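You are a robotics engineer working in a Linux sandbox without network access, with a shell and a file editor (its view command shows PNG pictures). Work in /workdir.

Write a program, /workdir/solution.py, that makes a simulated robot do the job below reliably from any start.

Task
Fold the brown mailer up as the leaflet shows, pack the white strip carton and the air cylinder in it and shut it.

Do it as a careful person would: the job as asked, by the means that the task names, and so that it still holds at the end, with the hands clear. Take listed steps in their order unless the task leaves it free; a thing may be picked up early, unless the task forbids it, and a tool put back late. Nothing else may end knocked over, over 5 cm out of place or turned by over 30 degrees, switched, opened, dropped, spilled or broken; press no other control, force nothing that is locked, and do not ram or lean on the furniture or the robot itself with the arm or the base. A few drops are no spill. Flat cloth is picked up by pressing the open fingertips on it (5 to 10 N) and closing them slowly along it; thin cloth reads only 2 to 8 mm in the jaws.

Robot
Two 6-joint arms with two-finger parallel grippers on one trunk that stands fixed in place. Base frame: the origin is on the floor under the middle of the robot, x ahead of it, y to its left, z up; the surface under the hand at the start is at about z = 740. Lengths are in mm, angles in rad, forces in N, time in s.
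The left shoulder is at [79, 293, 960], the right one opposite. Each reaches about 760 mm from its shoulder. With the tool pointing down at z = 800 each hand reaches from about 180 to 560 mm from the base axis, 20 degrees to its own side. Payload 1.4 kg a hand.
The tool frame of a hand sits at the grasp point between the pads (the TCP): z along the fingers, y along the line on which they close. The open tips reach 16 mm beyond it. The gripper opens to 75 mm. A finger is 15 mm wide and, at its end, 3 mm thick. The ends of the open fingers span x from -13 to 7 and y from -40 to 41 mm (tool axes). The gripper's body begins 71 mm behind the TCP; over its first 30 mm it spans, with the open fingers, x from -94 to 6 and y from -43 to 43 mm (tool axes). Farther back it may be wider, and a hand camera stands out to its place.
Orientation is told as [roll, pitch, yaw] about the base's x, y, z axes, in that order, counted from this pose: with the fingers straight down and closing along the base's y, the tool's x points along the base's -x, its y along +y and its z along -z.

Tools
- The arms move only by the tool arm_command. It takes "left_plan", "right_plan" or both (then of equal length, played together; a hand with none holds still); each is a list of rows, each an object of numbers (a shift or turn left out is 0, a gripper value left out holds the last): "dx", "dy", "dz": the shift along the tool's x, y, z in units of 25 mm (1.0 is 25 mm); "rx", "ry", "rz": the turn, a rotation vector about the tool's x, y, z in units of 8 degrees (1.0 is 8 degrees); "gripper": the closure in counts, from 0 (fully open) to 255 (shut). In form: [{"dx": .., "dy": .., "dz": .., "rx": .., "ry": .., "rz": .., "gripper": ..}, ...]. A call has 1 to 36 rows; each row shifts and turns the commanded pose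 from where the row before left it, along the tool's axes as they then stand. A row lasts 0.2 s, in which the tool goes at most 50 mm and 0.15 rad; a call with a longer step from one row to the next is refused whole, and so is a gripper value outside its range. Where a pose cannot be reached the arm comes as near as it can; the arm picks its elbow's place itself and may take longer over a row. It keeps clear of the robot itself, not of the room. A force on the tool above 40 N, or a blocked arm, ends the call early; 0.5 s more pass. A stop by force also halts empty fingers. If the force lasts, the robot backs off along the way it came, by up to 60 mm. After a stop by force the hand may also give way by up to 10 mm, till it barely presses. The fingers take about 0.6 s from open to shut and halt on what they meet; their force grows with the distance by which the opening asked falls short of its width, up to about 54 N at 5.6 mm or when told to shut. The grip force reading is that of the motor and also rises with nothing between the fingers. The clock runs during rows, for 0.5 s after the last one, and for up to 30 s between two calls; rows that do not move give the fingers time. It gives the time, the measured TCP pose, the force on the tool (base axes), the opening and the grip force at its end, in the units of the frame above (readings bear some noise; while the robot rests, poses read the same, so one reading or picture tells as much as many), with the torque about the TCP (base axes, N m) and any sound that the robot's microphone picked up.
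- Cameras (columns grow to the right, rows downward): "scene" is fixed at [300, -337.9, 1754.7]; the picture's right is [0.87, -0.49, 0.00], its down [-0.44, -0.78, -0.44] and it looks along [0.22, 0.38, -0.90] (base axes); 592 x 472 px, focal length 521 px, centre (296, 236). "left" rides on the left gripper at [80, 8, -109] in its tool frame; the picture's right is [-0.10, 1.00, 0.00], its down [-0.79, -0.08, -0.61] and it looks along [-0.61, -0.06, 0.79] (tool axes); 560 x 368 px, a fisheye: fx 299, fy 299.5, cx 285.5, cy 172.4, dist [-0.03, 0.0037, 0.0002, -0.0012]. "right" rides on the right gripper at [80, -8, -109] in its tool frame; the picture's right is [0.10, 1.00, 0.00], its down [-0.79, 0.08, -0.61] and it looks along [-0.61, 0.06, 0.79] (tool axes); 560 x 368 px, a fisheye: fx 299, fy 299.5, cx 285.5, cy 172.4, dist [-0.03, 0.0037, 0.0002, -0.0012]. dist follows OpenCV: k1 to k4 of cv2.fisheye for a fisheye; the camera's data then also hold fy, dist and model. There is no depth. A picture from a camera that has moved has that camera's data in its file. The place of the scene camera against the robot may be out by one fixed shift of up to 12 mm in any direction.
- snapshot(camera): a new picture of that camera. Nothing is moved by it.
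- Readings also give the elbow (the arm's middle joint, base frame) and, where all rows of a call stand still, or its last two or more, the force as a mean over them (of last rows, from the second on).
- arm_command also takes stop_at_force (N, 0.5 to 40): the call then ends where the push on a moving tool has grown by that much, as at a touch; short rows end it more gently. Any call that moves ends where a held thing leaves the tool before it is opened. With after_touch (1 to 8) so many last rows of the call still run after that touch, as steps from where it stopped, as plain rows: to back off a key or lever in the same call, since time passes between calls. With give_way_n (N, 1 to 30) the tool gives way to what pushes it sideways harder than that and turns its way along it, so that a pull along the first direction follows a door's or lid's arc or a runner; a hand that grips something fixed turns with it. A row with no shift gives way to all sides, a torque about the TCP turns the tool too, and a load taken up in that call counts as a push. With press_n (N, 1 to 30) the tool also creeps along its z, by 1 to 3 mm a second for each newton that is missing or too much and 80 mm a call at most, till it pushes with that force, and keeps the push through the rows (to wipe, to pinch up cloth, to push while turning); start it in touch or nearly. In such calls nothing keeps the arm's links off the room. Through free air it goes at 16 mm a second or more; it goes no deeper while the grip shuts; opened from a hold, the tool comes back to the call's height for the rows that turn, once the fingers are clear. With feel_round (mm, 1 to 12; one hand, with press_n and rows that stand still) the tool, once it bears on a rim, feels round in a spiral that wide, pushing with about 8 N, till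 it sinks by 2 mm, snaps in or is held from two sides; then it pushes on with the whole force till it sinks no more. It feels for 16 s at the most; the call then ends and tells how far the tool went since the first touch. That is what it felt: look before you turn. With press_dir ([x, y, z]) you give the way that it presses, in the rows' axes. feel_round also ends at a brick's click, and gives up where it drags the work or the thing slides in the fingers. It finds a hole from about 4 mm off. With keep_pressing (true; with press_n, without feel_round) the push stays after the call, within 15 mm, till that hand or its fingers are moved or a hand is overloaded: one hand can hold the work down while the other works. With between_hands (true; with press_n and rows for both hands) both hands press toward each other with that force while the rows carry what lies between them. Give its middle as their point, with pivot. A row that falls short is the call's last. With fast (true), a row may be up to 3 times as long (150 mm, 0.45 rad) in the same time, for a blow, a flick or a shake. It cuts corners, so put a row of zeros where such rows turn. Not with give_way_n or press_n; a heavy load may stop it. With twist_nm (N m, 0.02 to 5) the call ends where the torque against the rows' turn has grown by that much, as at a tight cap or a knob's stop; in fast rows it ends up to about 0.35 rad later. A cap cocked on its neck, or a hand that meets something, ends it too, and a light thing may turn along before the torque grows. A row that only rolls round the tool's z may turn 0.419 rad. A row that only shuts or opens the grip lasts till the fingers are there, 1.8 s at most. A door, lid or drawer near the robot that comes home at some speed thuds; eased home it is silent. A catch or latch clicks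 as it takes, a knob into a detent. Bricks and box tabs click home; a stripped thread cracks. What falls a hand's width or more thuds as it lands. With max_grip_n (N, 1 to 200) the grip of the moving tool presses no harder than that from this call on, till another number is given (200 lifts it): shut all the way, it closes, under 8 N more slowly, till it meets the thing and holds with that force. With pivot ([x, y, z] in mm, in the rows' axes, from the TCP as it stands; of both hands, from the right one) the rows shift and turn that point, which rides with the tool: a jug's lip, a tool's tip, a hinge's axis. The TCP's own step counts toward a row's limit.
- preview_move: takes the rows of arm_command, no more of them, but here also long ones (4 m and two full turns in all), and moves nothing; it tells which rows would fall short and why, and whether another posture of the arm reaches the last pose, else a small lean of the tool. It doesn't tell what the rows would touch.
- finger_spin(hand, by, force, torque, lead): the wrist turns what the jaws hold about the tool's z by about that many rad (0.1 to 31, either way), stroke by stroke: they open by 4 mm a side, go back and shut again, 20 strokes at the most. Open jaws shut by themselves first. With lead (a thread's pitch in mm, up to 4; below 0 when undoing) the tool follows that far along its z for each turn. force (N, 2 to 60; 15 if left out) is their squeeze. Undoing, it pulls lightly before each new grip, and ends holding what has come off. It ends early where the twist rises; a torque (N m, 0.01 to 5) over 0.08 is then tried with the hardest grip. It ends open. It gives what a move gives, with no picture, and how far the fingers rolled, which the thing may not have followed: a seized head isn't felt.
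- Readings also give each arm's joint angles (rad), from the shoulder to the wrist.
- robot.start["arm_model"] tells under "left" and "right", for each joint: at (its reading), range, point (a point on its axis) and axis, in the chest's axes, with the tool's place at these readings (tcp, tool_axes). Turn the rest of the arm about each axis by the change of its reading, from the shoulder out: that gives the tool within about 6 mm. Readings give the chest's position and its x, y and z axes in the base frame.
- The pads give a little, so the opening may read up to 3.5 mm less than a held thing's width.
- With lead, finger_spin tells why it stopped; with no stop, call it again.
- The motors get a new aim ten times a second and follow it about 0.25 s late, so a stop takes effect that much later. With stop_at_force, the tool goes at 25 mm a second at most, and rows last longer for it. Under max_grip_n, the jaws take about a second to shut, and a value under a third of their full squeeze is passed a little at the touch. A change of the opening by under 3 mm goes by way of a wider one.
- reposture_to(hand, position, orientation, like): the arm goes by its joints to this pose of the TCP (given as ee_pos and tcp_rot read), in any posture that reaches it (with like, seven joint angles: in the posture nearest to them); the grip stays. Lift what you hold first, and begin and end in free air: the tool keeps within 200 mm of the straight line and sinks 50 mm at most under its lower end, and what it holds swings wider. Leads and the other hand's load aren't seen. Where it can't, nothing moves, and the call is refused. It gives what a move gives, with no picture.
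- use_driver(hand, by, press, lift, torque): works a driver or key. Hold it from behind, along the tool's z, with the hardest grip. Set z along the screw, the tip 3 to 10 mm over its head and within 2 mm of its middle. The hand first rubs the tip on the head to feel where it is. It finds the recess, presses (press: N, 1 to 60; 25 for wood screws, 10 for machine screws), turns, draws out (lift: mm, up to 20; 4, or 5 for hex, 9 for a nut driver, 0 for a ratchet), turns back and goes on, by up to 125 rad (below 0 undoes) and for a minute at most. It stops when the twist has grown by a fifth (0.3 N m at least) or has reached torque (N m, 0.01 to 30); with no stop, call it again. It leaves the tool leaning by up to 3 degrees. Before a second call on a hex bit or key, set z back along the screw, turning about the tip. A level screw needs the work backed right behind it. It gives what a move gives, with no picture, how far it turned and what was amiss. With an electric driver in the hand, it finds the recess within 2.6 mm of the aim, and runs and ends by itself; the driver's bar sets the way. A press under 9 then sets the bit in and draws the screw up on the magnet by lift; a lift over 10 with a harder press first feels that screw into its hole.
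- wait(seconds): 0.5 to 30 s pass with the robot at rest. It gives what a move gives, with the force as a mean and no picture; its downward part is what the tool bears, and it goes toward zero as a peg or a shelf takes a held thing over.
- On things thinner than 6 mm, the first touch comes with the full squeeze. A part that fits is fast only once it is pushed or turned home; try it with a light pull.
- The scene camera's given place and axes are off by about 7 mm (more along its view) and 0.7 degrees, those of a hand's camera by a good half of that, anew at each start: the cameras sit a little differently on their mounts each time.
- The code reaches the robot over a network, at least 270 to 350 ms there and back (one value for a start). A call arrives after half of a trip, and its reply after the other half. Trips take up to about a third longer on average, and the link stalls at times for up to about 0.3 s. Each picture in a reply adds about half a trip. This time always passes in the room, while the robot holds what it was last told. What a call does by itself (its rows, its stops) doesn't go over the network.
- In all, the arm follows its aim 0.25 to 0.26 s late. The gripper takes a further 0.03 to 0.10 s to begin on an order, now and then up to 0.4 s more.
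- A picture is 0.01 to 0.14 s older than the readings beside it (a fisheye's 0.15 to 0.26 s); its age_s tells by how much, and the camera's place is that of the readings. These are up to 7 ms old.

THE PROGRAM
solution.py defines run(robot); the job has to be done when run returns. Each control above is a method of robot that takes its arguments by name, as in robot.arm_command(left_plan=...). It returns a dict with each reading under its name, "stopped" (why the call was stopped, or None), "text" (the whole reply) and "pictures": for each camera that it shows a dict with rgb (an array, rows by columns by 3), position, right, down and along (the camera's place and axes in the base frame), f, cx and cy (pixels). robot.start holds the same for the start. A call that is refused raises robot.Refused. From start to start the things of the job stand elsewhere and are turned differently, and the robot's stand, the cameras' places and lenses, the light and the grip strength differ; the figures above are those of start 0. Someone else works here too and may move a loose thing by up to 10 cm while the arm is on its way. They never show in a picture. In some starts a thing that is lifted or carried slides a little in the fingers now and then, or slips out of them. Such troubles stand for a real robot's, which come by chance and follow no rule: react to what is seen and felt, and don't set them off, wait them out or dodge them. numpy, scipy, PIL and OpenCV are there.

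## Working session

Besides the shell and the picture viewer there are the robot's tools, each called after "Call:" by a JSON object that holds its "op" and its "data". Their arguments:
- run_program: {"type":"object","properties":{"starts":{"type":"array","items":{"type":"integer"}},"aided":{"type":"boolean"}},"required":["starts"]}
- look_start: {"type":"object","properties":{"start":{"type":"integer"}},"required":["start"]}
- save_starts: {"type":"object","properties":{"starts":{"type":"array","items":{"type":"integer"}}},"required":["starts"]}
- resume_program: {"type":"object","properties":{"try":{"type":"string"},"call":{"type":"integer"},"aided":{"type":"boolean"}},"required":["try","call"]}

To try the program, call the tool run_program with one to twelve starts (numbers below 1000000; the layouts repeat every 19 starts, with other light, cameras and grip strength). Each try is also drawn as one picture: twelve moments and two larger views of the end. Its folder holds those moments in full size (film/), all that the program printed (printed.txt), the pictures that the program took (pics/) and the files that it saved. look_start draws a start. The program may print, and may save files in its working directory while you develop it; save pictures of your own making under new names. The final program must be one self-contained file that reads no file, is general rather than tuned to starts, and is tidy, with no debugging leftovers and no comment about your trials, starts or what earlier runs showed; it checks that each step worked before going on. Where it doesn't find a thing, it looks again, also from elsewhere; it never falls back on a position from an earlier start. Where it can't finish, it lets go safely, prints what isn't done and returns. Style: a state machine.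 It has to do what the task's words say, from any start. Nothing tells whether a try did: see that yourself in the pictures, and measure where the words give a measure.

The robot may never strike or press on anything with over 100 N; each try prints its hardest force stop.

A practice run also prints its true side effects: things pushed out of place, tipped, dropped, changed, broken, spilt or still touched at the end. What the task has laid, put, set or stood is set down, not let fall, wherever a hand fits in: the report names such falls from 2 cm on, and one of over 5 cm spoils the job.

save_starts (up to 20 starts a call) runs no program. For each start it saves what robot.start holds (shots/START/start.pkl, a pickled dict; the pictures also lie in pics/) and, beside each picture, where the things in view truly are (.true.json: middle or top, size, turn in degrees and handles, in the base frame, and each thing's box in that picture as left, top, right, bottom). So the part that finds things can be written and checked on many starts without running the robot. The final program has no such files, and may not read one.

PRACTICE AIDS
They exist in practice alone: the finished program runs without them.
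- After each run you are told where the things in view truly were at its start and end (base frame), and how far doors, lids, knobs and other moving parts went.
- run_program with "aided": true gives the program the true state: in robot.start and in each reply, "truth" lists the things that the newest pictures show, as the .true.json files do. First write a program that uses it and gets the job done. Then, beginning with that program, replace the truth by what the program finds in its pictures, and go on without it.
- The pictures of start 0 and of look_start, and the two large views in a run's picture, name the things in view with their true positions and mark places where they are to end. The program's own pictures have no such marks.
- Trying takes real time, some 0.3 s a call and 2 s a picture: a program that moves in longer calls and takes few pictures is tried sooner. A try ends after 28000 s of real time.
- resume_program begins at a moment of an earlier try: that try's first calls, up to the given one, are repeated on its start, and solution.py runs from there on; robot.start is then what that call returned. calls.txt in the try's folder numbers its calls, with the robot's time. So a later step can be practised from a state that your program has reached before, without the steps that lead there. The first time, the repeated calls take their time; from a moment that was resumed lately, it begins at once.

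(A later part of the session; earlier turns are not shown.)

```bash
cd /workdir && sed -n 720,1000p src/e_job.py
```

```text
        self.move({hand: [back(78, 108), back(78, 170, 0, 12)]}, step=15)
        front = lambda a, y, f=0, off=4: on_panel('front', (-106, y), {'front': a}, lean(10, 62, 0, 20), f, off, width=0)
        #@ front=66
        self.move({hand: [Way((20, 180, 70), lean(40, 20, 0, 10)), front(66, 150, 0, 14).shifted(z=20), front(66, 70, 0, 14)]}, step=25)
        #@ front=92
        self.move({hand: [front(92, 70, 2)]}, step=8, rest=2)
        #@ front=83
        self.move({hand: [front(78, 70), front(78, 90, 0, 8).shifted(z=50)]}, step=15)
        self.review()
        return 'square'

    def ears(self, hand):
        front, back = f'{hand} front ear', f'{hand} back ear'
        if min(self.angles.get(front, 0), self.angles.get(back, 0)) > 60:
            return 'ears left' if hand == 'right' else 'square'
        self.ready(14)
        self.expect({front: 87, back: 82, 'back': 65, 'front': 72})
        self.hold(OTHER[hand])
        if self.angles.get(front, 0) <= 60:
            self.front_ear(hand)
        if self.angles.get(back, 0) <= 60:
            self.back_ear(hand)
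        self.review()
        return f'ears {hand}'

    def crease_side(self, hand):
        """Raises a side wall by its edge, then bends the inner wall against the outer one."""
        arc = lambda outer, bend, **how: by_edge(-6, SIDE, (outer, bend / 2, bend / 2), tilt=24, **how)
        names = [f'{hand} {part}' for part in ('outer', 'top', 'inner')]
        if self.angles.get(names[1], 0) + self.angles.get(names[2], 0) > 40:
            return f'roll_side {hand}'
        self.ready()
        self.expect(dict(zip(names, (20, 0, 61))), dict(zip(names, (20, 0, 5))))
        self.hold(OTHER[hand])
        #@ later={hand + ' outer': 12, hand + ' top': 9, hand + ' inner': 9}
        self.take_edge(hand, names, SIDE, (32, 8, 7), arc(24, 10))
        #@ **{hand + ' outer': 82, hand + ' top': 0, hand + ' inner': 0}
        self.move({hand: [arc(45, 6, pull=2), arc(65, 4, pull=2), arc(82, 2, pull=1)]}, step=10)
        self.arms.wait(2)
        #@ **{hand + ' outer': 25, hand + ' top': 20, hand + ' inner': 20}
        self.move({hand: [arc(55, 10), arc(25, 40, down=1.5)]}, step=10)
        self.check_pinch(hand)
        self.rise(OTHER[hand])
        #@ **{hand + ' outer': 0, hand + ' top': 59, hand + ' inner': 59}
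        self.move({hand: [arc(2, 65, down=2.5), arc(0, 90, down=3), arc(0, 118, down=3)]}, step=8)
        self.arms.wait(4)
        #@ **{hand + ' outer': 35, hand + ' top': 36, hand + ' inner': 36}
        self.move({hand: [arc(15, 90, down=1), arc(35, 72)]}, step=10)
        #@ **{hand + ' outer': 42}
        self.move({hand: [arc(38, 72, width=45), arc(42, 66, deep=-25, width=45), Way((-20, 215, 150), lean(15, 0, 18))]}, step=15)
        self.review()
        return f'crease_side {hand}'

    def roll_side(self, hand):
        """One jaw stands the outer wall up, the other leads the inner wall over, and the palm presses its tabs home."""
        x, r = 20, 36
        names = [f'{hand} {part}' for part in ('outer', 'top', 'inner')]
        start = self.angles[names[0]]
        if start > 78:
            return 'crease_side right' if hand == 'left' else 'pack carton'
        def lead(outer, bend, out, tilt, inward=0, down=0, width=None, off=2):
            angles = {'left outer': outer, 'left top': bend * bend / 400, 'left inner': bend - bend * bend / 400}
            way = on_panel('left inner', (x, SIDE[2] + r), angles, lean(out, 0, tilt), 0, off)
            width = width or (SIDE[0] + 2 - way.P[1]) / cosd(out)
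            return way.but(at=(0, -width / 2, 16), push=(0, -inward, -down), width=width)
        self.ready()
        self.expect({**dict(zip(names, (90, 79, 100))), **dict.fromkeys((f'{hand} front ear', f'{hand} back ear'), 90), 'back': 84, 'front': 84},
                    dict(zip(names, (52, 37, 73))))
        self.hold(OTHER[hand])
        first = lead(start, 60, 58, 18, width=50, off=22)
        self.move({hand: [first.shifted(-30, 25, 70), first]})
        #@ **{hand + ' outer': 70, hand + ' top': 5, hand + ' inner': 70}
        self.move({hand: [lead(start, 60, 58, 18, width=50)] + [lead(45, 66, 56, 22, 1.2, 0, 54)] * int(start < 40) + [lead(70, 72, 54, 26, 2, 0, 56)]}, step=9)
        #@ **{hand + ' outer': 90}
        self.firmly(hand, [lead(84, 72, 51, 30, 2.5, 0, 57), lead(90, 76, 47, 32, 2.5)], step=7)
        #@ **{hand + ' top': 64, hand + ' inner': 96}
        self.firmly(hand, [lead(90, bend, out, tilt, 2, down) for bend, out, tilt, down in
                           ((88, 40, 34, 1.5), (100, 33, 36, 2.5), (112, 28, 37, 3), (124, 23, 38, 3), (136, 18, 38, 2.5), (148, 13, 38, 2), (160, 8, 38, 1))], step=4)
        self.move({hand: [lead(90, 161, 6, 38)]}, step=4)
        self.rise(OTHER[hand])
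        self.latch(hand)
        self.review()
        return f'roll_side {hand}'

    def latch(self, hand):
        """Squeezes the double wall lightly, which brings the tabs over their slots, and presses on its top till they click."""
        clicks = self.arms.clicks
        palm = lambda z, width, force=0: Way((-38, 100, z), lean(0, 0, 47), (6, 0, -71), (0, 0, -force), width)
        #@ **{hand + ' top': 60, hand + ' inner': 120}
        self.move({hand: [palm(92, 15)]}, step=5, retries=8)
        self.move({hand: [palm(70, 15), palm(70, 9.5)]}, step=6, rest=2, retries=8)
        for force, width in zip([7, 14, 20] + [26.5] * 22, [9.5] * 4 + [8.8, 10.2, 9.2] * 7):
            with contextlib.suppress(Blocked):
                self.move({hand: [palm(66, width, force)]}, rest=3, retries=8)
            #@ **{hand + ' top': 90, hand + ' inner': 90}
            if self.arms.clicks > clicks:
                break
        else:
            self.move({hand: [palm(70, width)]}, step=8, retries=8)
            raise Trouble('the tabs did not click')
        self.move({hand: [palm(66, width), palm(75, width)]}, step=8, retries=8)
        self.move({hand: [palm(75, 28)]}, rest=2)
        self.move({hand: [palm(100, 28), Way((-10, 100, 100), lean(0, 0, 35))]}, step=20)

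    def bring_near(self, name, goals):
        """Parks an item first if it can't be taken well with the grip that the goals need."""
        cost = self.holds(name, goals).cost
        if cost > 80 and not self.inside(name):
            spots = self.parking(name, Floor.cells(WORK_AREA))
            if self.holds(name, spots).cost + 20 < cost:
                self.transfer(name, spots)

    def pack(self, name):
        """Sets an item down in the mailer. The jaws then spread between the front wall and the carton, which comes first."""
        hand, (place, front) = ITEM_HAND[name], PACKING[name]
        if self.inside(name) and self.corners(name)[:, 0].min() > front:
            return 'pack cylinder' if name == 'carton' else 'wing left'
        self.ready()
        finger = lambda x, y, z, width=0: Way((x, y, z), lean(0, -90, 0, 8), width=width)
        if not (name == 'carton' and self.inside(name) and self.corners(name)[:, 0].min() > -35):
            goals = [(0, self.box @ place)]
            self.bring_near(name, goals)
            self.transfer(name, goals, apply(self.box, (-10, 230 * SIGN[hand], 0)))
        if name == 'carton':
            x = self.corners(name)[:, 0].min() - 15
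            self.arms.travel(hand, finger(x, 0, 95).sided(hand).moved(self.box))
            self.move({hand: [finger(x, 0, 12)]}, step=20)
            self.move({hand: [finger(-25, 0, 12, 14), finger(-20, 0, 12, 29), finger(-15, 0, 12, 44)]}, step=3, rest=2)
            self.move({hand: [finger(-16, 0, 13, 26), finger(-16, 0, 20), finger(-12, 0, 95)]}, step=25)
            self.items[name] = self.box @ pose((32, 0, 0), rz(90))
        self.arms.travel(hand, finger(-10, 45, 110, width=OPEN).sided(hand).moved(self.box), rest=1)
        seen = self.look_at(name, self.items[name][:3, 3], 60, CARD)
        self.move({hand: [finger(-40, 170, 120)]})
        self.review()
        if seen is None:
            self.find(name)
        else:
            self.items[name] = seen
        return f'pack {name}'

    def wing(self, hand):
        """Leads a wing of the lid round with the tip of one jaw and squeezes it against the lid, which the other jaw backs."""
        def lead(angle, push=0, off=2, width=None):
            way = on_panel('left wing', (172, 131), {**self.angles, 'left wing': angle}, lean(60, 88), push, off)
            width = width or on_panel('lid', (172, 0), self.angles, DOWN).P[0] - way.P[0]
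            return way.but(at=(3, width / 2, 16), width=width)
        if self.angles.get(f'{hand} wing', 0) > 62:
            return 'wing right' if hand == 'left' else 'tuck'
        self.ready()
        self.expect({f'{hand} wing': 83, 'back': 86, 'front': 83})
        self.hold(OTHER[hand], -18, CARD + ITEMS['cylinder'][2])
        first = lead(0, 0, 22, width=30)
        self.move({hand: [first.shifted(-50, 75, 10), first.shifted(0, 55, 5), first]})
        #@ **{hand + ' wing': 70}
        self.move({hand: [lead(0, 0, 5, width=30), lead(30, 2.5, 5, width=45), lead(70, 2, 3, 56)]}, step=8)
        #@ **{hand + ' wing': 135}
        self.firmly(hand, [lead(90, 1.5, width=52), lead(105, 1.5), lead(120, 1), lead(135)], step=5)
        self.move({hand: [lead(153)]}, step=5)
        self.arms.wait(7)
        #@ **{hand + ' wing': 80}
        self.move({hand: [lead(120, width=48), lead(95, width=56), lead(80, 0, 8, width=60), lead(80, 0, 50, width=60)]}, step=12)
        self.review()
        return f'wing {hand}'

    @property
    def lid(self):
        """How far the lid has turned from flat, together with the back wall."""
        return self.angles['back'] + self.angles.get('lid', 0)

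    def lid_pose(self, lid, flap=None):
        """The lid's pose when it has turned that far, or the flap's at that angle to it."""
        return panel_poses({**self.angles, 'lid': lid - self.angles['back'], 'flap': flap or 0})['lid' if flap is None else 'flap']

    def flap_grip(self, lid, flap, push=0, out=0, width=0):
        """The left hand's jaws on the left end of the tuck flap, or `out` from it, pushing along the lid."""
        way = Way((277, 73 + out, CARD / 2), ry(90) @ lean(78, 90), width=width).moved(self.lid_pose(lid, flap))
        return way.but(push=-push * self.lid_pose(lid)[:3, 0])

    def wedge_grip(self, lid, width, along=0, down=0, tilt=None):
        """The right hand's far jaw on the lid, and its near jaw ahead of the flap's crease."""
        T = self.lid_pose(lid)
        R = ry(WEDGE_TILT - lid if tilt is None else -tilt) @ lean(40, -90)
        return Way(apply(T, (237 - WEDGE, 0, 0)) + (SKID, 0, 0), R, (6, width / 2, 16), -along * T[:3, 0] - (0, 0, down), width)

    def bend_flap(self, lid):
        """Takes the tuck flap by its end and bends it past square, while the lid comes to that angle."""
        start, flap = self.lid, self.angles.get('flap', 0)
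        self.move({'left': [BY_FLAP, self.flap_grip(start, flap, 0, 50, 50), self.flap_grip(start, flap, 0, 0, 50)]}, step=25, rest=1)
        self.move({'left': [self.flap_grip(start, flap)]}, rest=1)
        if self.arms.width('left') < 1.2:
            self.angles['flap'] = (flap + 30) % 80
            self.expect()
            raise Trouble('the flap was missed')
        #@ flap=104, lid=lid - self.angles['back']
        self.move({'left': [self.flap_grip(start, flap, 4)] + [self.flap_grip(lid, a, 4.5) for a in (16, 35, 55, 75, 92, 110) if a > flap + 10]},
                  step=7, turn=.08, retries=6)
        self.check_pinch('left')

    def flap_in_jaws(self, lid):
        """The flap's angle, from how deep the right hand's camera sees its crease between the jaws."""
        fit = self.fit(self.eyes.look('right'), {**self.angles, 'lid': lid - self.angles['back'], 'flap': 112}, {'lid': 8, 'flap': 12}, 8, 3)
        tips = [(6, side * self.arms.width('right') / 2, 16) for side in (1, -1)]
        near, far = apply(inv(fit.box @ panel_poses(fit.angles)['lid']) @ self.arms.tool('right'), tips)
        #% print('   flap', round(180 - math.degrees(math.atan2(near[2] - far[2], 237 - near[0]))), 'depth %.0f' % (237 - near[0]))
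        return 180 - math.degrees(math.atan2(near[2] - far[2], 237 - near[0]))

    def take_wedge(self, lid):
        """Takes lid and flap like a wedge with the right hand, and the left hand away. Gives the opening that then holds them.

        The jaws bend the flap on till it can't slide out, but no farther: it has to spring back against the front wall.
        """
        wedge = lambda width: self.wedge_grip(lid + 9, width, 4, 1)
        width, more = 42, (0, 0, 0)
        wide = Way(apply(wedge(width).T, (6, 0, 16)), wedge(width).R, (6, 0, 16), width=70)
        self.move({'right': [wide.but(P=(-20, 170, 240), R=lean(35, -45, 10)), wide.shifted(z=50), wide]}, step=25, rest=1)
        self.move({'right': [wedge(width)]}, rest=3, retries=6)
        self.move({'left': [self.flap_grip(lid, 108, width=8)]}, rest=2, retries=6)
        self.move({'left': [self.flap_grip(lid, 108, 0, 50, 8), BY_FLAP]}, step=20, retries=6)
        while width > 25:
            width = min(width, self.arms.width('right')) - 3.5
            #@ flap=120
            more, _ = self.firmly('right', [wedge(width)], (0, 0, 1), more, rest=2, retries=6, max_grip_n=7)
            self.arms.wait(.8)
            if self.flap_in_jaws(lid + 9) > WEDGE_FLAP:
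                return width
        raise Trouble('lid and flap are not between the jaws')

    def lower_wedge(self, width):
        """Carries the wedge down till the flap is behind the front wall. Gives how far the hand has to be led ahead by then."""
        ahead = 0
        for lid, along in ((117, 3.4), (125, 2.8), (133, 2.3), (141, 1.8), (148, 1.5), (154, 1.3), (158, 1.2), (160, 1.2)):
            tangent = self.lid_pose(lid)[:3, 2]
            #@ lid=lid - self.angles['back']
            self.move({'right': [self.wedge_grip(lid, width, along, 1.5).shifted(*ahead * tangent).but(width=None)]}, step=6, rest=1, retries=6)
            short = self.arms.lag('right') @ self.frame[:3, :3] @ tangent - ahead
            ahead = np.clip(ahead + .7 * short, -8, 25)
        if short > 15:
            raise Trouble('the wings do not go in')
        return ahead

    def tuck(self):
        """Bends the flap, carries it down behind the front wall, frees it there and presses the lid home."""
        if self.lid > 140:
            return 'shut'
        self.ready()
        turn = lambda lid: lid - self.angles['back']
        start = min(self.lid + 8, 108)
        bent = {'lid': 13, 'flap': 58}
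        self.expect(bent)
        self.bend_flap(start)
        self.angles.update(bent)
        width = self.take_wedge(start)
        self.expect({'lid': turn(181), 'flap': 84, 'left wing': 89, 'right wing': 89}, {'lid': turn(160), 'flap': 22})
        ahead = min(self.lower_wedge(width), 15)
        #@ flap=92, lid=turn(164)
        self.move({'right': [self.wedge_grip(lid, wide, 0, 2.5, tilt).shifted(z=-ahead) for lid, wide, tilt in ((162, width + 7, 35), (164, width + 15, 20))]},
                  step=5, retries=6, max_grip_n=200)
        #@ flap=84, lid=turn(181)
        self.move({'right': [self.wedge_grip(lid, 64, 0, down, tilt) for lid, down, tilt in ((169, 3, 6), (176, 5, 0))]}, step=5, retries=6)
        self.press_lid(64, 10)
        return 'tuck'

    def press_lid(self, width, seconds):
        """Holds the lid down for a while with the right hand's far jaw."""
        self.move({'right': [self.wedge_grip(182, width, 0, 9, 0)]}, step=5, retries=6)
        self.arms.wait(seconds)
        self.move({'right': [self.wedge_grip(181, width, tilt=0).shifted(z=z) for z in (0, 30)]}, step=4)
        self.arms.wait(5)
        self.review()

    def shut(self):
        """Looks along the mailer's top with the left hand's camera, and presses the lid again if it has come up."""
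        self.move({'left': [SIDE_VIEW]}, rest=2)
        view = self.eyes.look('left')
        self.move({'left': [BESIDE]})
        fit = self.fit(view, {**self.angles, 'back': 89, 'lid': 87}, {'back': 3, 'lid': 8, 'flap': 5}, 5, 2)
        if fit.share > FIT - .12 and fit.angles['lid'] + fit.angles['back'] > 176.5:
            return 'done'
        self.move({'right': [self.wedge_grip(181, 0, tilt=0).shifted(z=z) for z in (70, 25)]})
        self.press_lid(0, 20)
        return 'shut'
```

```bash
cd /workdir && cat src/b_arm.py src/c_box.py
```

```text
# ---------------------------------------------------------------- the arms

JOINTS = [0, 1, 3, 4, 5, 6]
TIP = np.array([0, 0, 16.0])
OPEN = 75.0
EASY_JOINTS = np.array([0, .5, 1.5, 1.1, 1.57, 0])
HAND_CORNERS = [(x, y, z) for x, ys, z in ((96, 18, -117), (-94, 44, -56), (6, 44, -82), (-45, 30, -190)) for y in (ys, -ys)]
HAND_EDGES = np.vstack([np.linspace(a, b, 12) for a, b in (((-8, 0, 16), (-94, 0, -56)), ((6, 0, 16), (6, 0, -82)))])
SHOULDERS = 172                # how far forward the robot's shoulder beam comes, with a margin
GIVE = 1 / np.array([80, 80, 80, 10, 10, 10.0]) + [.001, .001, .001, .009, .009, .009]    # rad per N m
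LINK_WEIGHTS = np.array([1.47, .98, .47, .4, .7])[:, None] * [0, 0, -9.81e-3]
# An arm's errors: joint offsets, the camera's mount, the arm's mount and the sag of each joint.
ERROR_MEAN = np.r_[np.zeros(18), np.radians([0, .07, .05, .4, 0, 0])]
ERROR_SIGMA = np.r_[.02, .02, .02, .08, .04, .08, 3, 3, 7, .006, .006, .006, 20, 20, 10, .012, .012, .003,
                    np.radians([.01, .04, .06, .15, .15, .1])]


class Chain:
    """Kinematics of one arm, in the base frame."""

    def __init__(self, model, chest):
        self.q0 = np.array(model['at'])[JOINTS]
        self.lo, self.hi = np.array(model['range'])[JOINTS].T
        self.points = np.array(model['point'])[JOINTS] + chest
        self.axes = np.array([unit(model['axis'][j]) for j in JOINTS])
        u, _, vt = np.linalg.svd(np.array(model['tool_axes']).T)
        self.tool = pose(np.array(model['tcp']) + chest, u @ vt)

    def frames(self, q):
        R, t = np.eye(3), np.zeros(3)
        points, axes = [], []
        for p, a, d in zip(self.points, self.axes, q - self.q0):
            points.append(R @ p + t)
            axes.append(R @ a)
            S = rot(a * d)
            t = t + R @ (p - S @ p)
            R = R @ S
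        return pose(t, R) @ self.tool, np.array(points), np.array(axes)

    def fk(self, q):
        return self.frames(q)[0]

    def ik(self, T, at, q, lo, hi):
        """Joint angles for a pose, and what is left over (mm, rad). At a joint's end the point `at` counts most."""
        q, goal = np.clip(q, lo, hi), apply(T, at)
        for _ in range(40):
            F, points, axes = self.frames(q)
            P = apply(F, at)
            e = np.r_[goal - P, 40 * rotvec(T[:3, :3] @ F[:3, :3].T)]
            J = np.vstack([np.cross(axes, P - points).T, 40 * axes.T])
            for _ in range(3):
                d = np.linalg.solve(J.T @ J + 10 * np.eye(6), J.T @ e)
                stuck = (q <= lo) & (d < 0) | (q >= hi) & (d > 0)
                if not stuck.any():
                    break
                J[:, stuck] = 0
            if np.abs(d).max() < 5e-5:
                break
            q = np.clip(q + d * min(1.0, 0.3 / np.abs(d).max()), lo, hi)
        return q, (np.linalg.norm(e[:3]), np.linalg.norm(e[3:]) / 40)


class Model:
    """Where a hand and its camera truly are for given joint readings."""

    def __init__(self, start, hand):
        self.chain = Chain(start['arm_model'][hand], np.array(start['chest position']))
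        self.lens = inv(read_pose(start, hand)) @ cam_pose(start['pictures'][hand])
        self.root = pose(self.chain.points[0])
        self.error = ERROR_MEAN.copy()

    def load(self, q):
        F, points, axes = self.chain.frames(q)
        centres = np.vstack([(points[1:5] + points[2:6]) / 2, apply(F, [-35, 0, -85])])
        return np.array([np.cross(centres[max(j - 1, 0):] - points[j], LINK_WEIGHTS[max(j - 1, 0):]).sum(0) @ axes[j]
                         for j in range(6)])

    def mount(self, e):
        return self.root @ twist(e[12:18]) @ inv(self.root)

    def tool(self, q, e=None, load=None):
        e = self.error if e is None else e
        load = self.load(q) if load is None else load
        return self.mount(e) @ self.chain.fk(q + e[:6] + e[18:] * load)

    def camera(self, e=None):
        return self.lens @ twist((self.error if e is None else e)[6:12])

    def solve(self, way, q):
        """Joint readings that truly bring the hand to the way, and by how much they miss it (mm, rad)."""
        c, e = self.chain, self.error
        shift = e[:6] + e[18:] * self.load(q)
        q, miss = c.ik(inv(self.mount(e)) @ way.T, way.at, q + shift, c.lo + shift + .03, c.hi + shift - .03)
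        return q - e[:6] - e[18:] * self.load(q - shift), miss

    def command(self, way, q):
        """The pose to ask for so that the soft arm comes to the way and pushes there as it says."""
        q, miss = self.solve(way, q)
        F, points, axes = self.chain.frames(q)
        torque = np.cross(axes, apply(F, way.at) - points) @ way.push / 1000
        return q, self.chain.fk(q + torque * GIVE), miss


class Way:
    """A hand's pose, told by the place P of its point `at`, with the push of that point and the jaws' width."""

    def __init__(self, P, R, at=TIP, push=(0, 0, 0), width=None):
        self.P, self.at, self.push = (np.array(v, float) for v in (P, at, push))
        self.R, self.width = R, width

    @property
    def T(self):
        return pose(self.P - self.R @ self.at, self.R)

    def but(self, **changes):
        return Way(**{**self.__dict__, **changes})

    def shifted(self, x=0, y=0, z=0):
        return self.but(P=self.P + (x, y, z))

    def by_tip(self):
        """The same pose, told by the fingertips and without its push."""
        return Way(apply(self.T, TIP), self.R, width=self.width)

    def moved(self, X):
        return Way(apply(X, self.P), X[:3, :3] @ self.R, self.at, X[:3, :3] @ self.push, self.width)

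    def sided(self, hand):
        """The way itself for the left hand, its mirror image for the right."""
        S = np.diag([1.0, SIGN[hand], 1])
        return Way(S @ self.P, S @ self.R @ S, S @ self.at, S @ self.push, self.width)

    def toward(self, other, s):
        at = self.at + s * (other.at - self.at)
        a, b = apply(self.T, at), apply(other.T, at)
        return Way(a + s * (b - a), self.R @ rot(s * rotvec(self.R.T @ other.R)), at,
                   self.push + s * (other.push - self.push), other.width)


class Arms:
    """Moves the hands through ways given in the base frame."""

    def __init__(self, robot):
        self.robot, self.reading, self.clicks = robot, robot.start, 0
        self.model = {h: Model(robot.start, h) for h in HANDS}
        self.way, self.q, self.asked = {}, {}, {}
        for h in HANDS:
            self.sync(h)

    def joints(self, hand):
        return np.array(self.reading[hand + '_joint angles'])[JOINTS]

    def tool(self, hand):
        return self.model[hand].tool(self.joints(hand))

    def width(self, hand):
        return self.reading[hand + '_width']

    def lag(self, hand):
        """How far the hand's point is from where it was sent."""
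        way = self.way[hand]
        return way.P - apply(self.tool(hand), way.at)

    def sync(self, hand):
        T = self.tool(hand)
        self.way[hand], self.q[hand] = Way(apply(T, TIP), T[:3, :3]), self.joints(hand)
        self.asked[hand] = read_pose(self.reading, hand)

    def span(self, hand, P):
        """The distance of points from the arm's upright first axis."""
        return np.linalg.norm((P - self.model[hand].root[:3, 3])[..., :2], axis=-1)

    def stance(self, hand, P, heading=None):
        """A hand's easy orientation at P: upright when near, leaning toward its shoulder when far."""
        out = P - self.model[hand].root[:3, 3]
        bearing = math.degrees(math.atan2(out[1], out[0]))
        tilt = np.clip((self.span(hand, P) - 410) / 4, 0, 50)
        return rz(bearing) @ ry(-tilt) @ aim(-bearing / 2 if heading is None else heading - bearing)

    def reaches(self, hand, way, margin=0, elbow=.55):
        """Whether the hand gets there with some travel left in each joint, a bent elbow, and clear of the robot's shoulders."""
        model = self.model[hand]
        q, miss = model.solve(way, EASY_JOINTS)
        spare = np.minimum(q - model.chain.lo, model.chain.hi - q).min()
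        return miss[0] < 1 and miss[1] < .01 and spare > .12 and q[2] > elbow and apply(way.T, HAND_CORNERS)[:, 0].min() > SHOULDERS + margin

    def rows(self, paths, step, turn):
        """For each hand the (way, joints, pose to ask for) of every row; the hands take each leg together."""
        rows = {h: [(self.way[h], self.q[h], self.asked[h])] for h in paths}
        for k in range(max(map(len, paths.values()))):
            legs = {h: (rows[h][-1][0], path[min(k, len(path) - 1)]) for h, path in paths.items()}
            count = 1
            for h, (a, b) in legs.items():
                far, angle = gap(rows[h][-1][2], self.model[h].command(b, rows[h][-1][1])[1])
                count = max(count, np.linalg.norm(apply(a.T, b.at) - b.P) / step, gap(a.T, b.T)[1] / turn,
                            far / 42, angle / .13, np.linalg.norm(a.push - b.push) / 4)
            count = math.ceil(count - 1e-6)
            for i in range(count):
                ends, parts = {}, 1
                for h, (a, b) in legs.items():
                    way = a.toward(b, (i + 1) / count)
                    q, asked, miss = self.model[h].command(way, rows[h][-1][1])
                    self.missed(h, miss)
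                    far, angle = gap(rows[h][-1][2], asked)
                    ends[h], parts = (way, q, rows[h][-1][2], asked), max(parts, int(max(far / 49, angle / .148)) + 1)
                for h, (way, q, before, asked) in ends.items():
                    rows[h] += [(way, q, blend(before, asked, (j + 1) / parts)) for j in range(parts)]
        return {h: r[1:] for h, r in rows.items()}

    def missed(self, hand, miss):
        if miss[0] > 15 or miss[1] > .5:
            raise Trouble(f'a pose is out of the {hand} arm\'s reach')

    def go(self, paths, step=35, turn=0.12, rest=0, retries=3, keep=False, **options):
        """Takes hands through their ways. With keep, a held thing that leaves the jaws ends the move."""
        rows = {h: r + r[-1:] * rest for h, r in self.rows(paths, step, turn).items()}
        while all(rows.values()):
            before = {h: [self.asked[h]] + [row[2] for row in r] for h, r in rows.items()}
            self.reading = self.robot.arm_command(**{h + '_plan': [self.row(h, *row) for row in r[:36]] for h, r in rows.items()}, **options)
            self.clicks += 'click' in self.reading['text']
            if self.reading['stopped']:
                rest_of = self.recover(rows, retries, keep)
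                return self.go(rest_of, step, turn, rest, retries - 1, keep, **options)
            done = 36
            for key, text in self.reading.items():
                if 'out of reach' in key:
                    done = self.fell_short(key.split()[0], text, before)
            rows = {h: r[done:] for h, r in rows.items()}

    def fell_short(self, hand, text, asked):
        """A row that fell short ends its call. A little is let pass; gives the number of rows that ran."""
        done = int(re.search(r'row (\d+)', text)[1])
        short = [float(v) for v in re.search(r'short by ([\d.]+) mm and ([\d.]+)', text).groups()]
        self.asked.update({h: poses[done] for h, poses in asked.items()})
        row = gap(asked[hand][done - 1], asked[hand][done])
        self.asked[hand] = blend(asked[hand][done], asked[hand][done - 1], min(1, max(short[0] / (row[0] + 1), short[1] / (row[1] + .02))))
        if short[0] > 25 or short[1] > .2:
            for h in asked:
                self.sync(h)
            raise Trouble(f'a pose is out of the {hand} arm\'s reach ({text})')
        return done

    def recover(self, rows, retries, keep):
        """After a stop both hands have let up. One that pinned the work presses again. Gives the ways that are left."""
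        why = self.reading['stopped']
        number, let_go = re.search(r'row (\d+)', why), 'left the tool' in why
        pressing = {h: self.way[h] for h in HANDS if h not in rows and self.presses(h)}
        for h in HANDS:
            self.sync(h)
        if let_go and keep:
            raise Slip('a thing slipped out of the jaws')
        if not (retries and (let_go or any(f'({h} hand)' in why for h in pressing))):
            raise (Blocked if 'blocked' in why else Trouble)(f'a move was cut short ({why})')
        for h, way in pressing.items():
            self.press(h, way)
        done = int(number[1]) if number else 36
        return {h: [row[0] for row in r[min(max(done - 2, 0), len(r) - 1):]] for h, r in rows.items()}

    def presses(self, hand):
        return bool(self.way[hand].push[2] < -10)

    def press(self, hand, way):
        """Sets a hand down on the work and builds up its push, less of it if the robot takes the arm for blocked."""
        for share in (1, .85, .7):
            with contextlib.suppress(Blocked):
                return self.go({hand: [way.but(push=(0, 0, 0)), way.but(push=share * way.push)]}, step=5, retries=1)
        raise Trouble(f'the {hand} hand could not pin the mailer')

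    def halfway(self, hand, a, b):
        """The way between two others, with the hand turned the way round that its wrist allows."""
        model, half = self.model[hand], a.toward(b, .5)
        q = np.mean([model.solve(way, EASY_JOINTS)[0] for way in (a, b)], axis=0)
        return min([half, half.but(R=half.R @ rz(180))], key=lambda w: gap(w.T, model.chain.fk(q))[1])

    def travel(self, hand, way, **how):
        self.go({hand: [self.halfway(hand, self.way[hand].but(push=(0, 0, 0)), way), way]}, **how)

    def row(self, hand, way, q, asked):
        D = inv(self.asked[hand]) @ asked
        v = np.r_[D[:3, 3] / 25, rotvec(D[:3, :3]) / math.radians(8)]
        row = dict(zip(('dx', 'dy', 'dz', 'rx', 'ry', 'rz'), v.round(5).tolist()))
        if way.width is not None:
            row['gripper'] = round(255 * (1 - way.width / OPEN))
        self.way[hand], self.q[hand], self.asked[hand] = way, q, asked
        return row

    def anchor(self):
        """Sets the commanded poses anew, as they creep over many relative steps. The hands must be in free air."""
        for h in HANDS:
            R = self.asked[h][:3, :3] @ DOWN
            angles = [math.atan2(R[2, 1], R[2, 2]), -math.asin(R[2, 0]), math.atan2(R[1, 0], R[0, 0])]
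            try:
                self.reading = self.robot.reposture_to(hand=h, position=self.asked[h][:3, 3].tolist(), orientation=angles,
                                                       like=self.reading[h + '_joint angles'])
            except self.robot.Refused:
                pass

    def wait(self, seconds):
        self.reading = self.robot.wait(seconds=seconds)


# ---------------------------------------------------------------- the mailer

# The mailer in its own frame: origin under the middle of the base, x toward the lid, y to the left.
CARD = 2.6
ITEMS = {'carton': (150, 45, 20), 'cylinder': (113, 32, 19)}
ITEM_HAND = {'carton': 'right', 'cylinder': 'left'}


def mirrored(points):
    return [(x, -y) for x, y in reversed(points)]


def band(x0, x1, y):
    return [(x0, -y), (x1, -y), (x1, y), (x0, y)]


def make_panels():
    """name: (parent, a point of the crease, its axis, outline), all as the blank lies flat."""
    P = {'base': (None, (0, 0), (0, 0), band(-59, 59, 103.4)),
         'front': ('base', (-59, 0), (0, 1), band(-121.5, -59, 100)),
         'back': ('base', (59, 0), (0, -1), band(59, 122, 100)),
         'lid': ('back', (122, 0), (0, -1), band(122, 237, 92)),
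         'flap': ('lid', (237, 0), (0, -1), [(237, -88), (275, -88), (288, -83), (293, -70), (293, 70), (288, 83), (275, 88), (237, 88)])}
    ear = [(62, 100), (119, 100), (119, 132), (106, 155), (65, 155), (62, 152)]
    left = {'front ear': ('front', 100, [(-x, y) for x, y in reversed(ear)]),
            'back ear': ('back', 100, ear),
            'outer': ('base', 103.4, [(-59, 103.4), (59, 103.4), (59, 166.4), (-59, 166.4)]),
            'top': ('{} outer', 166.4, [(-54, 166.4), (54, 166.4), (54, 173.2), (-54, 173.2)]),
            'inner': ('{} top', 173.2, [(-54, 173.2), (54, 173.2), (54, 234.7), (-54, 234.7)]),
            'wing': ('lid', 92, [(126, 92), (229, 92), (211, 145), (174, 145), (156, 135), (140, 122), (129, 106)])}
    for side, s in (('left', 1), ('right', -1)):
        for name, (parent, y, outline) in left.items():
            P[f'{side} {name}'] = (parent.format(side), (0, s * y), (s, 0), outline if s > 0 else mirrored(outline))
    return P


PANELS = make_panels()


def panel_poses(angles):
    T = {'base': np.eye(4)}
    for name, (parent, point, axis, _) in PANELS.items():
        if parent:
            T[name] = T[parent] @ about((*point, CARD / 2), (*axis, 0), angles.get(name, 0))
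    return T
```

```bash
cd /workdir && rm src/over.py.bak 2>/dev/null; mv src/over.py old/over_063.py; ls runs/063_start105 runs/063_start105/pics | tail -40; cat tr.sh; ./tr.sh 063_start105 tuck 70 190
```

```text
676_left.json
676_left.png
684_scene.json
684_scene.png
690_scene.json
690_scene.png
693_left.json
693_left.png
696_left.json
696_left.png
704_scene.json
704_scene.png
710_scene.json
710_scene.png
713_left.json
713_left.png
716_left.json
716_left.png
724_scene.json
724_scene.png
730_scene.json
730_scene.png
733_left.json
733_left.png
736_left.json
736_left.png
744_scene.json
744_scene.png
750_scene.json
750_scene.png
753_left.json
753_left.png
756_left.json
756_left.png
764_scene.json
764_scene.png
770_scene.json
770_scene.png
773_left.json
773_left.png
#!/bin/bash
# tr.sh DIR FROM [N] [width]
sed -n "/^== .* $2/,\$p" runs/$1*/trace.txt | head -${3:-60} | cut -c1-${4:-200}
== 483 tuck t=1270 06:35:27
484 rise:7 l(-45,200,130)d(1,1,2)F(1,1,1)w75 r(-45,-200,130)d(-4,-1,-2)F(-3,-0,-0)w75 RFe=90 Ri=99 Ro=90 Rt=80 Rw=88
485 anchor:6 left(-0.1,1.0,-0.2) t=1279.0
486 anchor:6 right(-1.3,-0.9,-1.1) t=1280.1
487 bend_flap:3 l(55,73,219)d(-2,0,1)F(-2,-2,1)w50 flap=-1
488 bend_flap:4 l(55,73,219)d(-0,0,2)F(0,1,1)w2 M(377,31,2.0) lid=2
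489 bend_flap:10 l(7,73,156)d(-2,1,-4)F(-1,1,2)w3 M(391,33,-1.0 t1 z2) flap=98 F=84 LFe=90 lid=20
490 take_wedg:8 r(20,-0,148)d(0,-0,4)F(0,-0,-0)w70 M(391,33,-1.3 t1 z2) B=90
491 take_wedg:9 r(41,0,146)d(8,0,7)F(2,1,6)w42 M(390,33,-1.3 t1 z2) flap=101 lid=19
492 take_wedg:10 l(6,73,158)d(-2,1,-6)F(-0,1,-2)w8 M(392,31,-1.3) flap=98 lid=20
493 take_wedg:11 l(15,200,225)d(-1,0,1)F(1,1,0)w50 M(392,33,-1.6) lid=21 RFe=90 Ri=99 Ro=90
494 take_wedg:15 r(41,0,146)d(4,0,3)F(-2,-2,4)w39 M(392,32,-1.6) flap=102 lid=23
495 take_wedg:16 M(392,33,-1.6)
496 flap_in_j:2 #65 right RBe=90
   see 0.75 26317 M(391,31,-2.0) err(-2.0,0.4,-0.1) lid=25/23 flap=102/102
   flap 100 depth 6
497 take_wedg:15 r(41,0,144)d(4,4,7)F(6,2,3)w36g6 M(390,35,-1.6) B=91 flap=110 Li=104 lid=20 stopped: stopped in row 3 (right hand): the held thing left the tool; the commanded pose is now t
498 take_wedg:15 r(41,0,144)d(6,4,10)F(6,3,1)w38 M(389,36,-1.3) flap=105 lid=18 stopped: stopped in row 2 (right hand): the held thing left the tool; the commanded pose is now the measured o
499 take_wedg:15 r(41,0,144)d(5,1,0)F(-1,-0,6)w35 flap=116 lid=22
500 take_wedg:16
501 flap_in_j:2 #66 right
   see 0.77 24084 M(384,35,-1.9) err(-6.2,1.4,-0.3) lid=29/22 flap=116/116
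   flap 113 depth 13
502 take_wedg:15 r(41,0,145)d(4,5,2)F(-2,-1,2)w34 M(387,38,-1.3) flap=121 lid=18 stopped: stopped in row 3 (right hand): the held thing left the tool; the commanded pose is now the measured 
503 take_wedg:15 r(41,0,145)d(7,2,1)F(1,2,4)w32 M(387,38,-1.6) flap=123
504 take_wedg:16 M(387,37,-1.6)
505 flap_in_j:2 #67 right
   see 0.84 22664 M(387,33,-2.4) err(-1.3,-1.9,-0.5) lid=20/18 flap=123/123
   flap 120 depth 17
506 lower_wed:6 r(31,-0,142)d(14,8,9)F(-2,0,1)w31 M(384,41,-1.0) flap=122 lid=17 stopped: stopped in row 3 (right hand): the held thing left the tool; the commanded pose is now the measured 
507 lower_wed:6 r(31,-0,142)d(9,5,3)F(1,2,5)w31 M(384,40,-1.3) flap=123 lid=22
508 lower_wed:6 r(15,0,132)d(11,5,7)F(0,1,4)w32 lid=32 RFe=90
509 lower_wed:6 r(3,0,121)d(11,6,11)F(2,2,3)w32 M(384,40,-1.0) flap=122 lid=40
510 lower_wed:6 r(-6,-0,109)d(9,6,11)F(-1,1,4)w32 flap=120 LFe=90 lid=52
511 lower_wed:6 r(-11,0,99)d(7,5,11)F(1,2,4)w32 M(384,39,-1.0) flap=119 lid=59
512 lower_wed:6 r(-14,0,91)d(5,4,10)F(1,3,3)w32 M(384,37,-0.8) flap=118 lid=67
513 lower_wed:6 r(-15,0,87)d(2,3,8)F(0,-0,3)w32 M(384,35,-0.5) flap=117 Lw=89 lid=71 Rw=89
514 lower_wed:6 r(-15,0,86)d(1,2,6)F(-0,1,2)w32 M(384,34,-0.5) flap=116 lid=73
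515 tuck:15 r(-14,0,82)d(-1,-3,-2)F(-1,-0,2)w46 M(384,33,0.0) flap=95 F=83 lid=81
516 tuck:18 r(-17,0,72)d(5,-6,7)F(-2,-3,9)w64
517 press_lid:2 r(-18,-0,62)d(5,-6,14)F(-4,-5,19)w64 lid=82
518 press_lid:3 flap=94
519 press_lid:4 r(-18,0,94)d(-4,-7,-8)F(-0,-0,-2)w64 M(384,35,0.0) flap=95 lid=81
520 press_lid:5
521 rise:7 l(-45,200,130)d(1,0,-0)F(1,1,0)w50 r(-45,-200,130)d(-5,-4,-0)F(-3,-0,-1)w64 Li=104 Lo=90 RBe=90
522 see:3 #68 scene
523 stand_asi:9 l(-45,200,260)d(0,1,-3)F(-1,0,-1)w50 F=83 lid=81
524 stand_asi:10 l(-61,384,305)d(1,-2,-2)F(-2,-2,-4)w75 B=91
525 stand_asi:9 r(-45,-200,260)d(-2,-3,-0)F(-1,0,-1)w64 Lt=76
526 stand_asi:10 r(-161,-563,305)d(-3,1,10)F(-1,3,-3)w75 LFe=90 Li=104 Lo=90 Lw=89
527 overviews:9 l(-42,248,305)d(-0,1,-0)F(-1,1,-1)w75 M(384,35,-0.3) B=91 flap=95 F=83 lid=81
528 overviews:10 #69 scene
529 overviews:12 l(-61,384,305)d(-2,-2,-2)F(-1,-1,-1)w75 M(384,35,0.0)
530 other_vie:5 l(-37,193,265)d(-1,1,-2)F(-0,1,-0)w75 M(384,35,-0.3) B=91 flap=95 F=83 lid=81 Rt=80 Rw=89
531 other_vie:6 #70 left RFe=90 Ri=99
532 other_vie:7 l(-61,384,305)d(-1,-2,-2)F(-1,-1,-2)w75 M(384,35,0.0)
   see 0.91 11466 M(382,34,-0.6) err(-2.7,1.5,-0.2)
   see 0.72 8593 M(382,34,-0.7) err(-2.8,1.6,-0.3)
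   see 0.71 9374 M(383,34,-0.5) err(-1.9,1.4,-0.1)
   see 0.91 11468 M(382,34,-0.6) err(-2.7,1.5,-0.2) lid=90/? flap=88/? Lw=89/89 Rw=89/?
== 532 tuck t=1398 06:38:00
== 532 shut t=1398 06:38:00
533 shut:2 l(-20,200,110)d(-0,2,0)F(-2,0,0)w75 M(384,35,-0.3) B=91 flap=95 F=83 lid=81 RFe=90 Ri=99 Rt=80 Rw=89
534 shut:3 #71 left
535 shut:4 l(-45,200,130)d(-2,-1,-2)F(0,2,-0)w75
   see 0.84 13756 M(383,34,-0.7) err(-2.5,1.5,-0.1) B=92/91 lid=82/81 flap=84/95
536 shut:8 r(-18,0,89)d(-1,-7,-0)F(-0,-0,2)w0 M(384,35,0.0) RBe=90 Ro=90
537 press_lid:2 r(-18,0,62)d(-6,-10,13)F(-3,-5,20)w0 flap=94 lid=82
538 press_lid:3 M(385,35,-0.5)
539 press_lid:4 r(-18,0,94)d(-5,-6,-7)F(4,2,-2)w0 M(387,41,-0.5) flap=95
```

```bash
cd /workdir && cat src/dev.py; cat rp.py; cat mont.py
```

```text
# ---- development harness
import pickle, glob, sys, traceback, builtins, time
def print(*a, loud=False):
    with open('trace.txt', 'a') as f: builtins.print(*a, file=f)
    if loud: builtins.print(*a)
SHORT = {'front wall':'front','back wall':'back','left outer wall':'left outer','left wall top':'left top','left inner wall':'left inner','right outer wall':'right outer','right wall top':'right top','right inner wall':'right inner','left lid wing':'left wing','right lid wing':'right wing','tuck flap':'flap','lid flap':'flap'}
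ABBR = {'front':'F','back':'B','left front ear':'LFe','right front ear':'RFe','left back ear':'LBe','right back ear':'RBe','left outer':'Lo','left top':'Lt','left inner':'Li','right outer':'Ro','right top':'Rt','right inner':'Ri','left wing':'Lw','right wing':'Rw'}
def true_state(r):
    """(pose or None, angles, tilt)"""
    A = {}; M = None; tilt = None; src = []; dst = []
    for t in r.get('truth', []):
        n = t['name'][13:]; n = SHORT.get(n, n)
        if 'now' in t and t['name'].startswith('brown'):
            A[n] = t['now']
            p = {'front': (-59, 0), 'back': (59, 0), 'left outer': (0, 103.4), 'right outer': (0, -103.4)}.get(n)
            if p: src.append(p); dst.append(t['pivot'][:2])
        if t['name'] == 'brown mailer':
            M = pose((t['centre'][0], t['centre'][1], 740), rz(t['yaw'] + 90)); tilt = (t['tilt'], t['centre'][2] - 741); src.append((0, 0)); dst.append(t['centre'][:2])
    if M is not None and len(src) >= 4:
        s, d = np.array(src, float) @ [1, 1j], np.array(dst, float) @ [1, 1j]
        w = ((d - d.mean()) * np.conj(s - s.mean())).sum(); w /= abs(w); c = d.mean() - w * s.mean()
        M = on_table(c.real, c.imag, np.degrees(np.angle(w)))
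    return M, A, tilt
def state_text(M, A, tilt=None):
    o = [] if M is None else ['M(%.0f,%.0f,%.1f%s)' % (M[0, 3], M[1, 3], yaw_of(M), ' t%g z%g' % tilt if tilt and any(tilt) else '')]
    return ' '.join(o + ['%s=%.0f' % (ABBR.get(n, n), a) for n, a in sorted(A.items()) if abs(a) >= .5])
class Spy:
    def __init__(s, robot, n=0):
        s.robot, s.start, s.n, s.log, s.job, s.last = robot, robot.start, n, [('start', robot.start, None)], None, ''
        s.Refused = robot.Refused
    G = None
    def truth(s): return s.log[-1][1]
    def gauge(s, job):
        M = true_state(s.start)[0]
        for l in s.log:
            if l[0].startswith('snap') and 'scene' in l[1]['pictures']: M = true_state(l[1])[0]; break
        if M is None: return
        s.G = job.box @ inv(M); print('gauge', (job.box - M)[:2, 3].round(1), 'yaw %.1f' % yaw_of(s.G))
        for h in HANDS: print(h, ((job.arms.model[h].error - ERROR_MEAN) / ERROR_SIGMA).round(1).tolist())
    def compare(s, box, angles, share, overlap):
        M, A, _ = true_state(s.truth()); o = ['   see %.2f %d' % (share, overlap), state_text(box, {})]
        if M is not None and s.G is not None:
            D = inv(s.G @ M) @ box; o.append('err(%.1f,%.1f,%.1f)' % (*D[:2, 3], yaw_of(D)))
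        print(*o, *['%s=%.0f/%s' % (ABBR.get(n, n), a, '%.0f' % A[n] if n in A else '?') for n, a in angles.items()])
    def compare_item(s, name, value, place):
        o = ['   item', name, '%.2f' % value, '(%.0f,%.0f,%.0f)' % (*place[:2, 3], yaw_of(place))]
        for t in s.truth().get('truth', []):
            if t['name'] == {'carton': 'white strip carton', 'cylinder': 'air cylinder'}[name] and s.G is not None:
                D = inv(s.G @ on_table(*t['centre'][:2], t['yaw'])) @ place; o.append('err(%.1f,%.1f,%.1f)' % (*D[:2, 3], wrap(yaw_of(D), 180)))
        print(*o)
    def __getattr__(s, name):
        def call(**k):
            s.n += 1
            r = getattr(s.robot, name)(**k); j = s.job
            f = sys._getframe(1)
            while f.f_back and f.f_code.co_name in ('go', 'move', 'travel', 'look', 'wait', 'firmly', 'recover', 'press', 'fit', '<dictcomp>', '<listcomp>', '<lambda>'): f = f.f_back
            tag = '%s:%d' % (f.f_code.co_name[:9], f.f_lineno - f.f_code.co_firstlineno)
            s.log.append((('snap ' if name == 'snapshot' else 'go ') + '%d %s' % (s.n, tag), {**j.arms.reading, **{a: v for a, v in r.items() if a != 'text'}}, dict(G=s.G, scene=j.eyes.scene, box=j.box.copy(), angles=dict(j.angles), asked=dict(j.arms.asked), err={h: j.arms.model[h].error.copy() for h in HANDS})))
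            v = lambda x, d=0: '(' + ','.join('%.*f' % (d, a) for a in x) + ')'
            o = []
            for h in HANDS:
                if h + '_plan' in k:
                    w = j.arms.way[h]; T = j.arms.model[h].tool(np.array(r[h + '_joint angles'])[JOINTS]); B = inv(j.box)
                    o.append(h[0] + v(apply(B, w.P)) + 'd' + v(apply(B @ T, w.at) - apply(B, w.P)) + 'F' + v(B[:3, :3] @ r[h + '_force']) + 'w%.0f' % r[h + '_width'] + ('g%.0f' % r[h + '_grasp_force'] if w.width and r[h + '_grasp_force'] > 4 else ''))
            if name == 'reposture_to': o.append(k['hand'] + v(np.array(r[k['hand'] + '_ee_pos']) - k['position'], 1) + ' t=%.1f' % r['time_s'])
            if name == 'snapshot': o.append('#%d %s' % (sum(l[0].startswith('snap') for l in s.log) - 1, k['camera']))
            st = true_state(r); st = (state_text(st[0], {}, st[2]), state_text(None, st[1])); parts = [st[0]] * bool(st[0]) + st[1].split()
            new = [p for p in parts if p not in s.last]; s.last = parts if parts else s.last
            extra = ['%s: %s' % (a, str(b)[:110]) for a, b in r.items() if ('out of reach' in a or 'sound' in a or 'hear' in a or a != 'text' and isinstance(b, str) and 'click' in b or a == 'stopped') and b]
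            extra += [l[:120] for l in r.get('text', '').split('\n') if re.search('click|sound|heard|thud', l)]
            print(s.n, tag, *o, *new, *extra)
            return r
        return call
class Stop(Exception): pass
def run(robot):
    global print
    spy = Spy(robot); job = Job(spy); spy.job = job; step = job.step; quiet = print
    def marked(state):
        a = job.arms
        print('==', spy.n, state, 't=%.0f' % a.reading['time_s'], time.strftime('%H:%M:%S')); spy.state = state
        if state == LAST or a.reading['time_s'] > TMAX: raise Stop
        try: return step(state)
        except (Trouble, robot.Refused, ValueError, IndexError, StopIteration, cv2.error):
            e = sys.exc_info(); print('TROUBLE', spy.n, state, str(e[1])[:100], [(f.name, f.lineno) for f in traceback.extract_tb(e[2])][2:5], loud=True)
            raise
    job.step = marked
    try:
        try: job.work()
        except Stop: pass
        print('END', spy.state, 't=%.0f' % job.arms.reading['time_s'], spy.last, loud=True)
    except Exception:
        e = sys.exc_info(); print('ERROR', repr(e[1]), [(f.name, f.lineno) for f in traceback.extract_tb(e[2])], loud=True)
    finally:
        pickle.dump(spy.log, open('log.pkl', 'wb'))
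TMAX = 1600
"""replay helpers: a Job as it stood at a logged call"""
from plan import *
import solution as SOL, functools
@functools.lru_cache(3)
def log(run): return pickle.load(open(f'/workdir/runs/{run}/log.pkl','rb'))
def at(run, n, check=False):
    L=log(run); tag,r,info=L[n]
    class R(Fake):
        def __init__(s): s.start=L[0][1]; s.r=dict(r); s.r['stopped']=None; s.r['text']=''
        def snapshot(s,camera): return s.r
    job=Job(R()); a=job.arms; a.reading=job.arms.robot.r
    for h in HANDS: a.model[h].error=info['err'][h].copy(); a.sync(h)
    job.eyes.scene=info['scene']; job.box=info['box'].copy(); job.angles=dict(info['angles'])
    if check:
        a.__class__=Check; err={h:a.model[h].error for h in HANDS}; a.setup(job); a.ang=dict(job.angles)
        for h in HANDS: a.model[h].error=err[h]; a.w[h]=r[h+'_width']
    return job
def clutter(run):
    L=log(run); k=next(k for k,l in enumerate(L) if l[0].startswith('snap') and 'scene' in l[1]['pictures']); c=next(l[2] for l in L[1:] if l[2]['G'] is not None)
    j=at(run,k); j.eyes.scene=c['scene']; v=j.eyes.look('scene')
    return cv2.dilate(((v.card > 0) > cv2.dilate(v.cover(c['box'], {}), np.ones((9, 9)))).astype(np.uint8), np.ones((5, 5))) > 0
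import sys,pickle,cv2,numpy as np,glob,os
def load(run):
    d=sorted(glob.glob(f'runs/{int(run):03d}_*'))[0]
    f=glob.glob(d+'/**/log.pkl',recursive=True)[0]
    return pickle.load(open(f,'rb'))
def pics(log):
    return [(tag,c,p,r) for tag,r,_ in log if tag.startswith('snap') for c,p in r['pictures'].items()]
def montage(ims,cols=3,out='pics/m.png',w=560,h=400,labels=None):
    T=[]
    for i,a in enumerate(ims):
        s=min(w/a.shape[1],h/a.shape[0]); a=cv2.resize(a,None,fx=s,fy=s,interpolation=cv2.INTER_CUBIC if s>1 else cv2.INTER_AREA)
        t=np.zeros((h,w,3),np.uint8); t[:a.shape[0],:a.shape[1]]=a[:h,:w]
        if labels: cv2.putText(t,labels[i],(3,14),0,0.5,(255,255,0),1,cv2.LINE_AA)
        T.append(t)
    while len(T)%cols: T.append(np.zeros_like(T[0]))
    cv2.imwrite(out,np.vstack([np.hstack(T[k:k+cols]) for k in range(0,len(T),cols)])[...,::-1])
if __name__=='__main__':
    P=pics(load(sys.argv[1])); sel=eval('list(range(len(P)))['+sys.argv[2]+']') if ':' in sys.argv[2] else eval('['+sys.argv[2]+']')
    cols=int(sys.argv[3]) if len(sys.argv)>3 else 3
    w=int(sys.argv[4]) if len(sys.argv)>4 else 560
    print(len(P))
    montage([P[i][2]['rgb'] for i in sel],cols,labels=[f'{i} {P[i][1]} {P[i][0][5:]}' for i in sel],w=w,h=int(w*368/560))
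```

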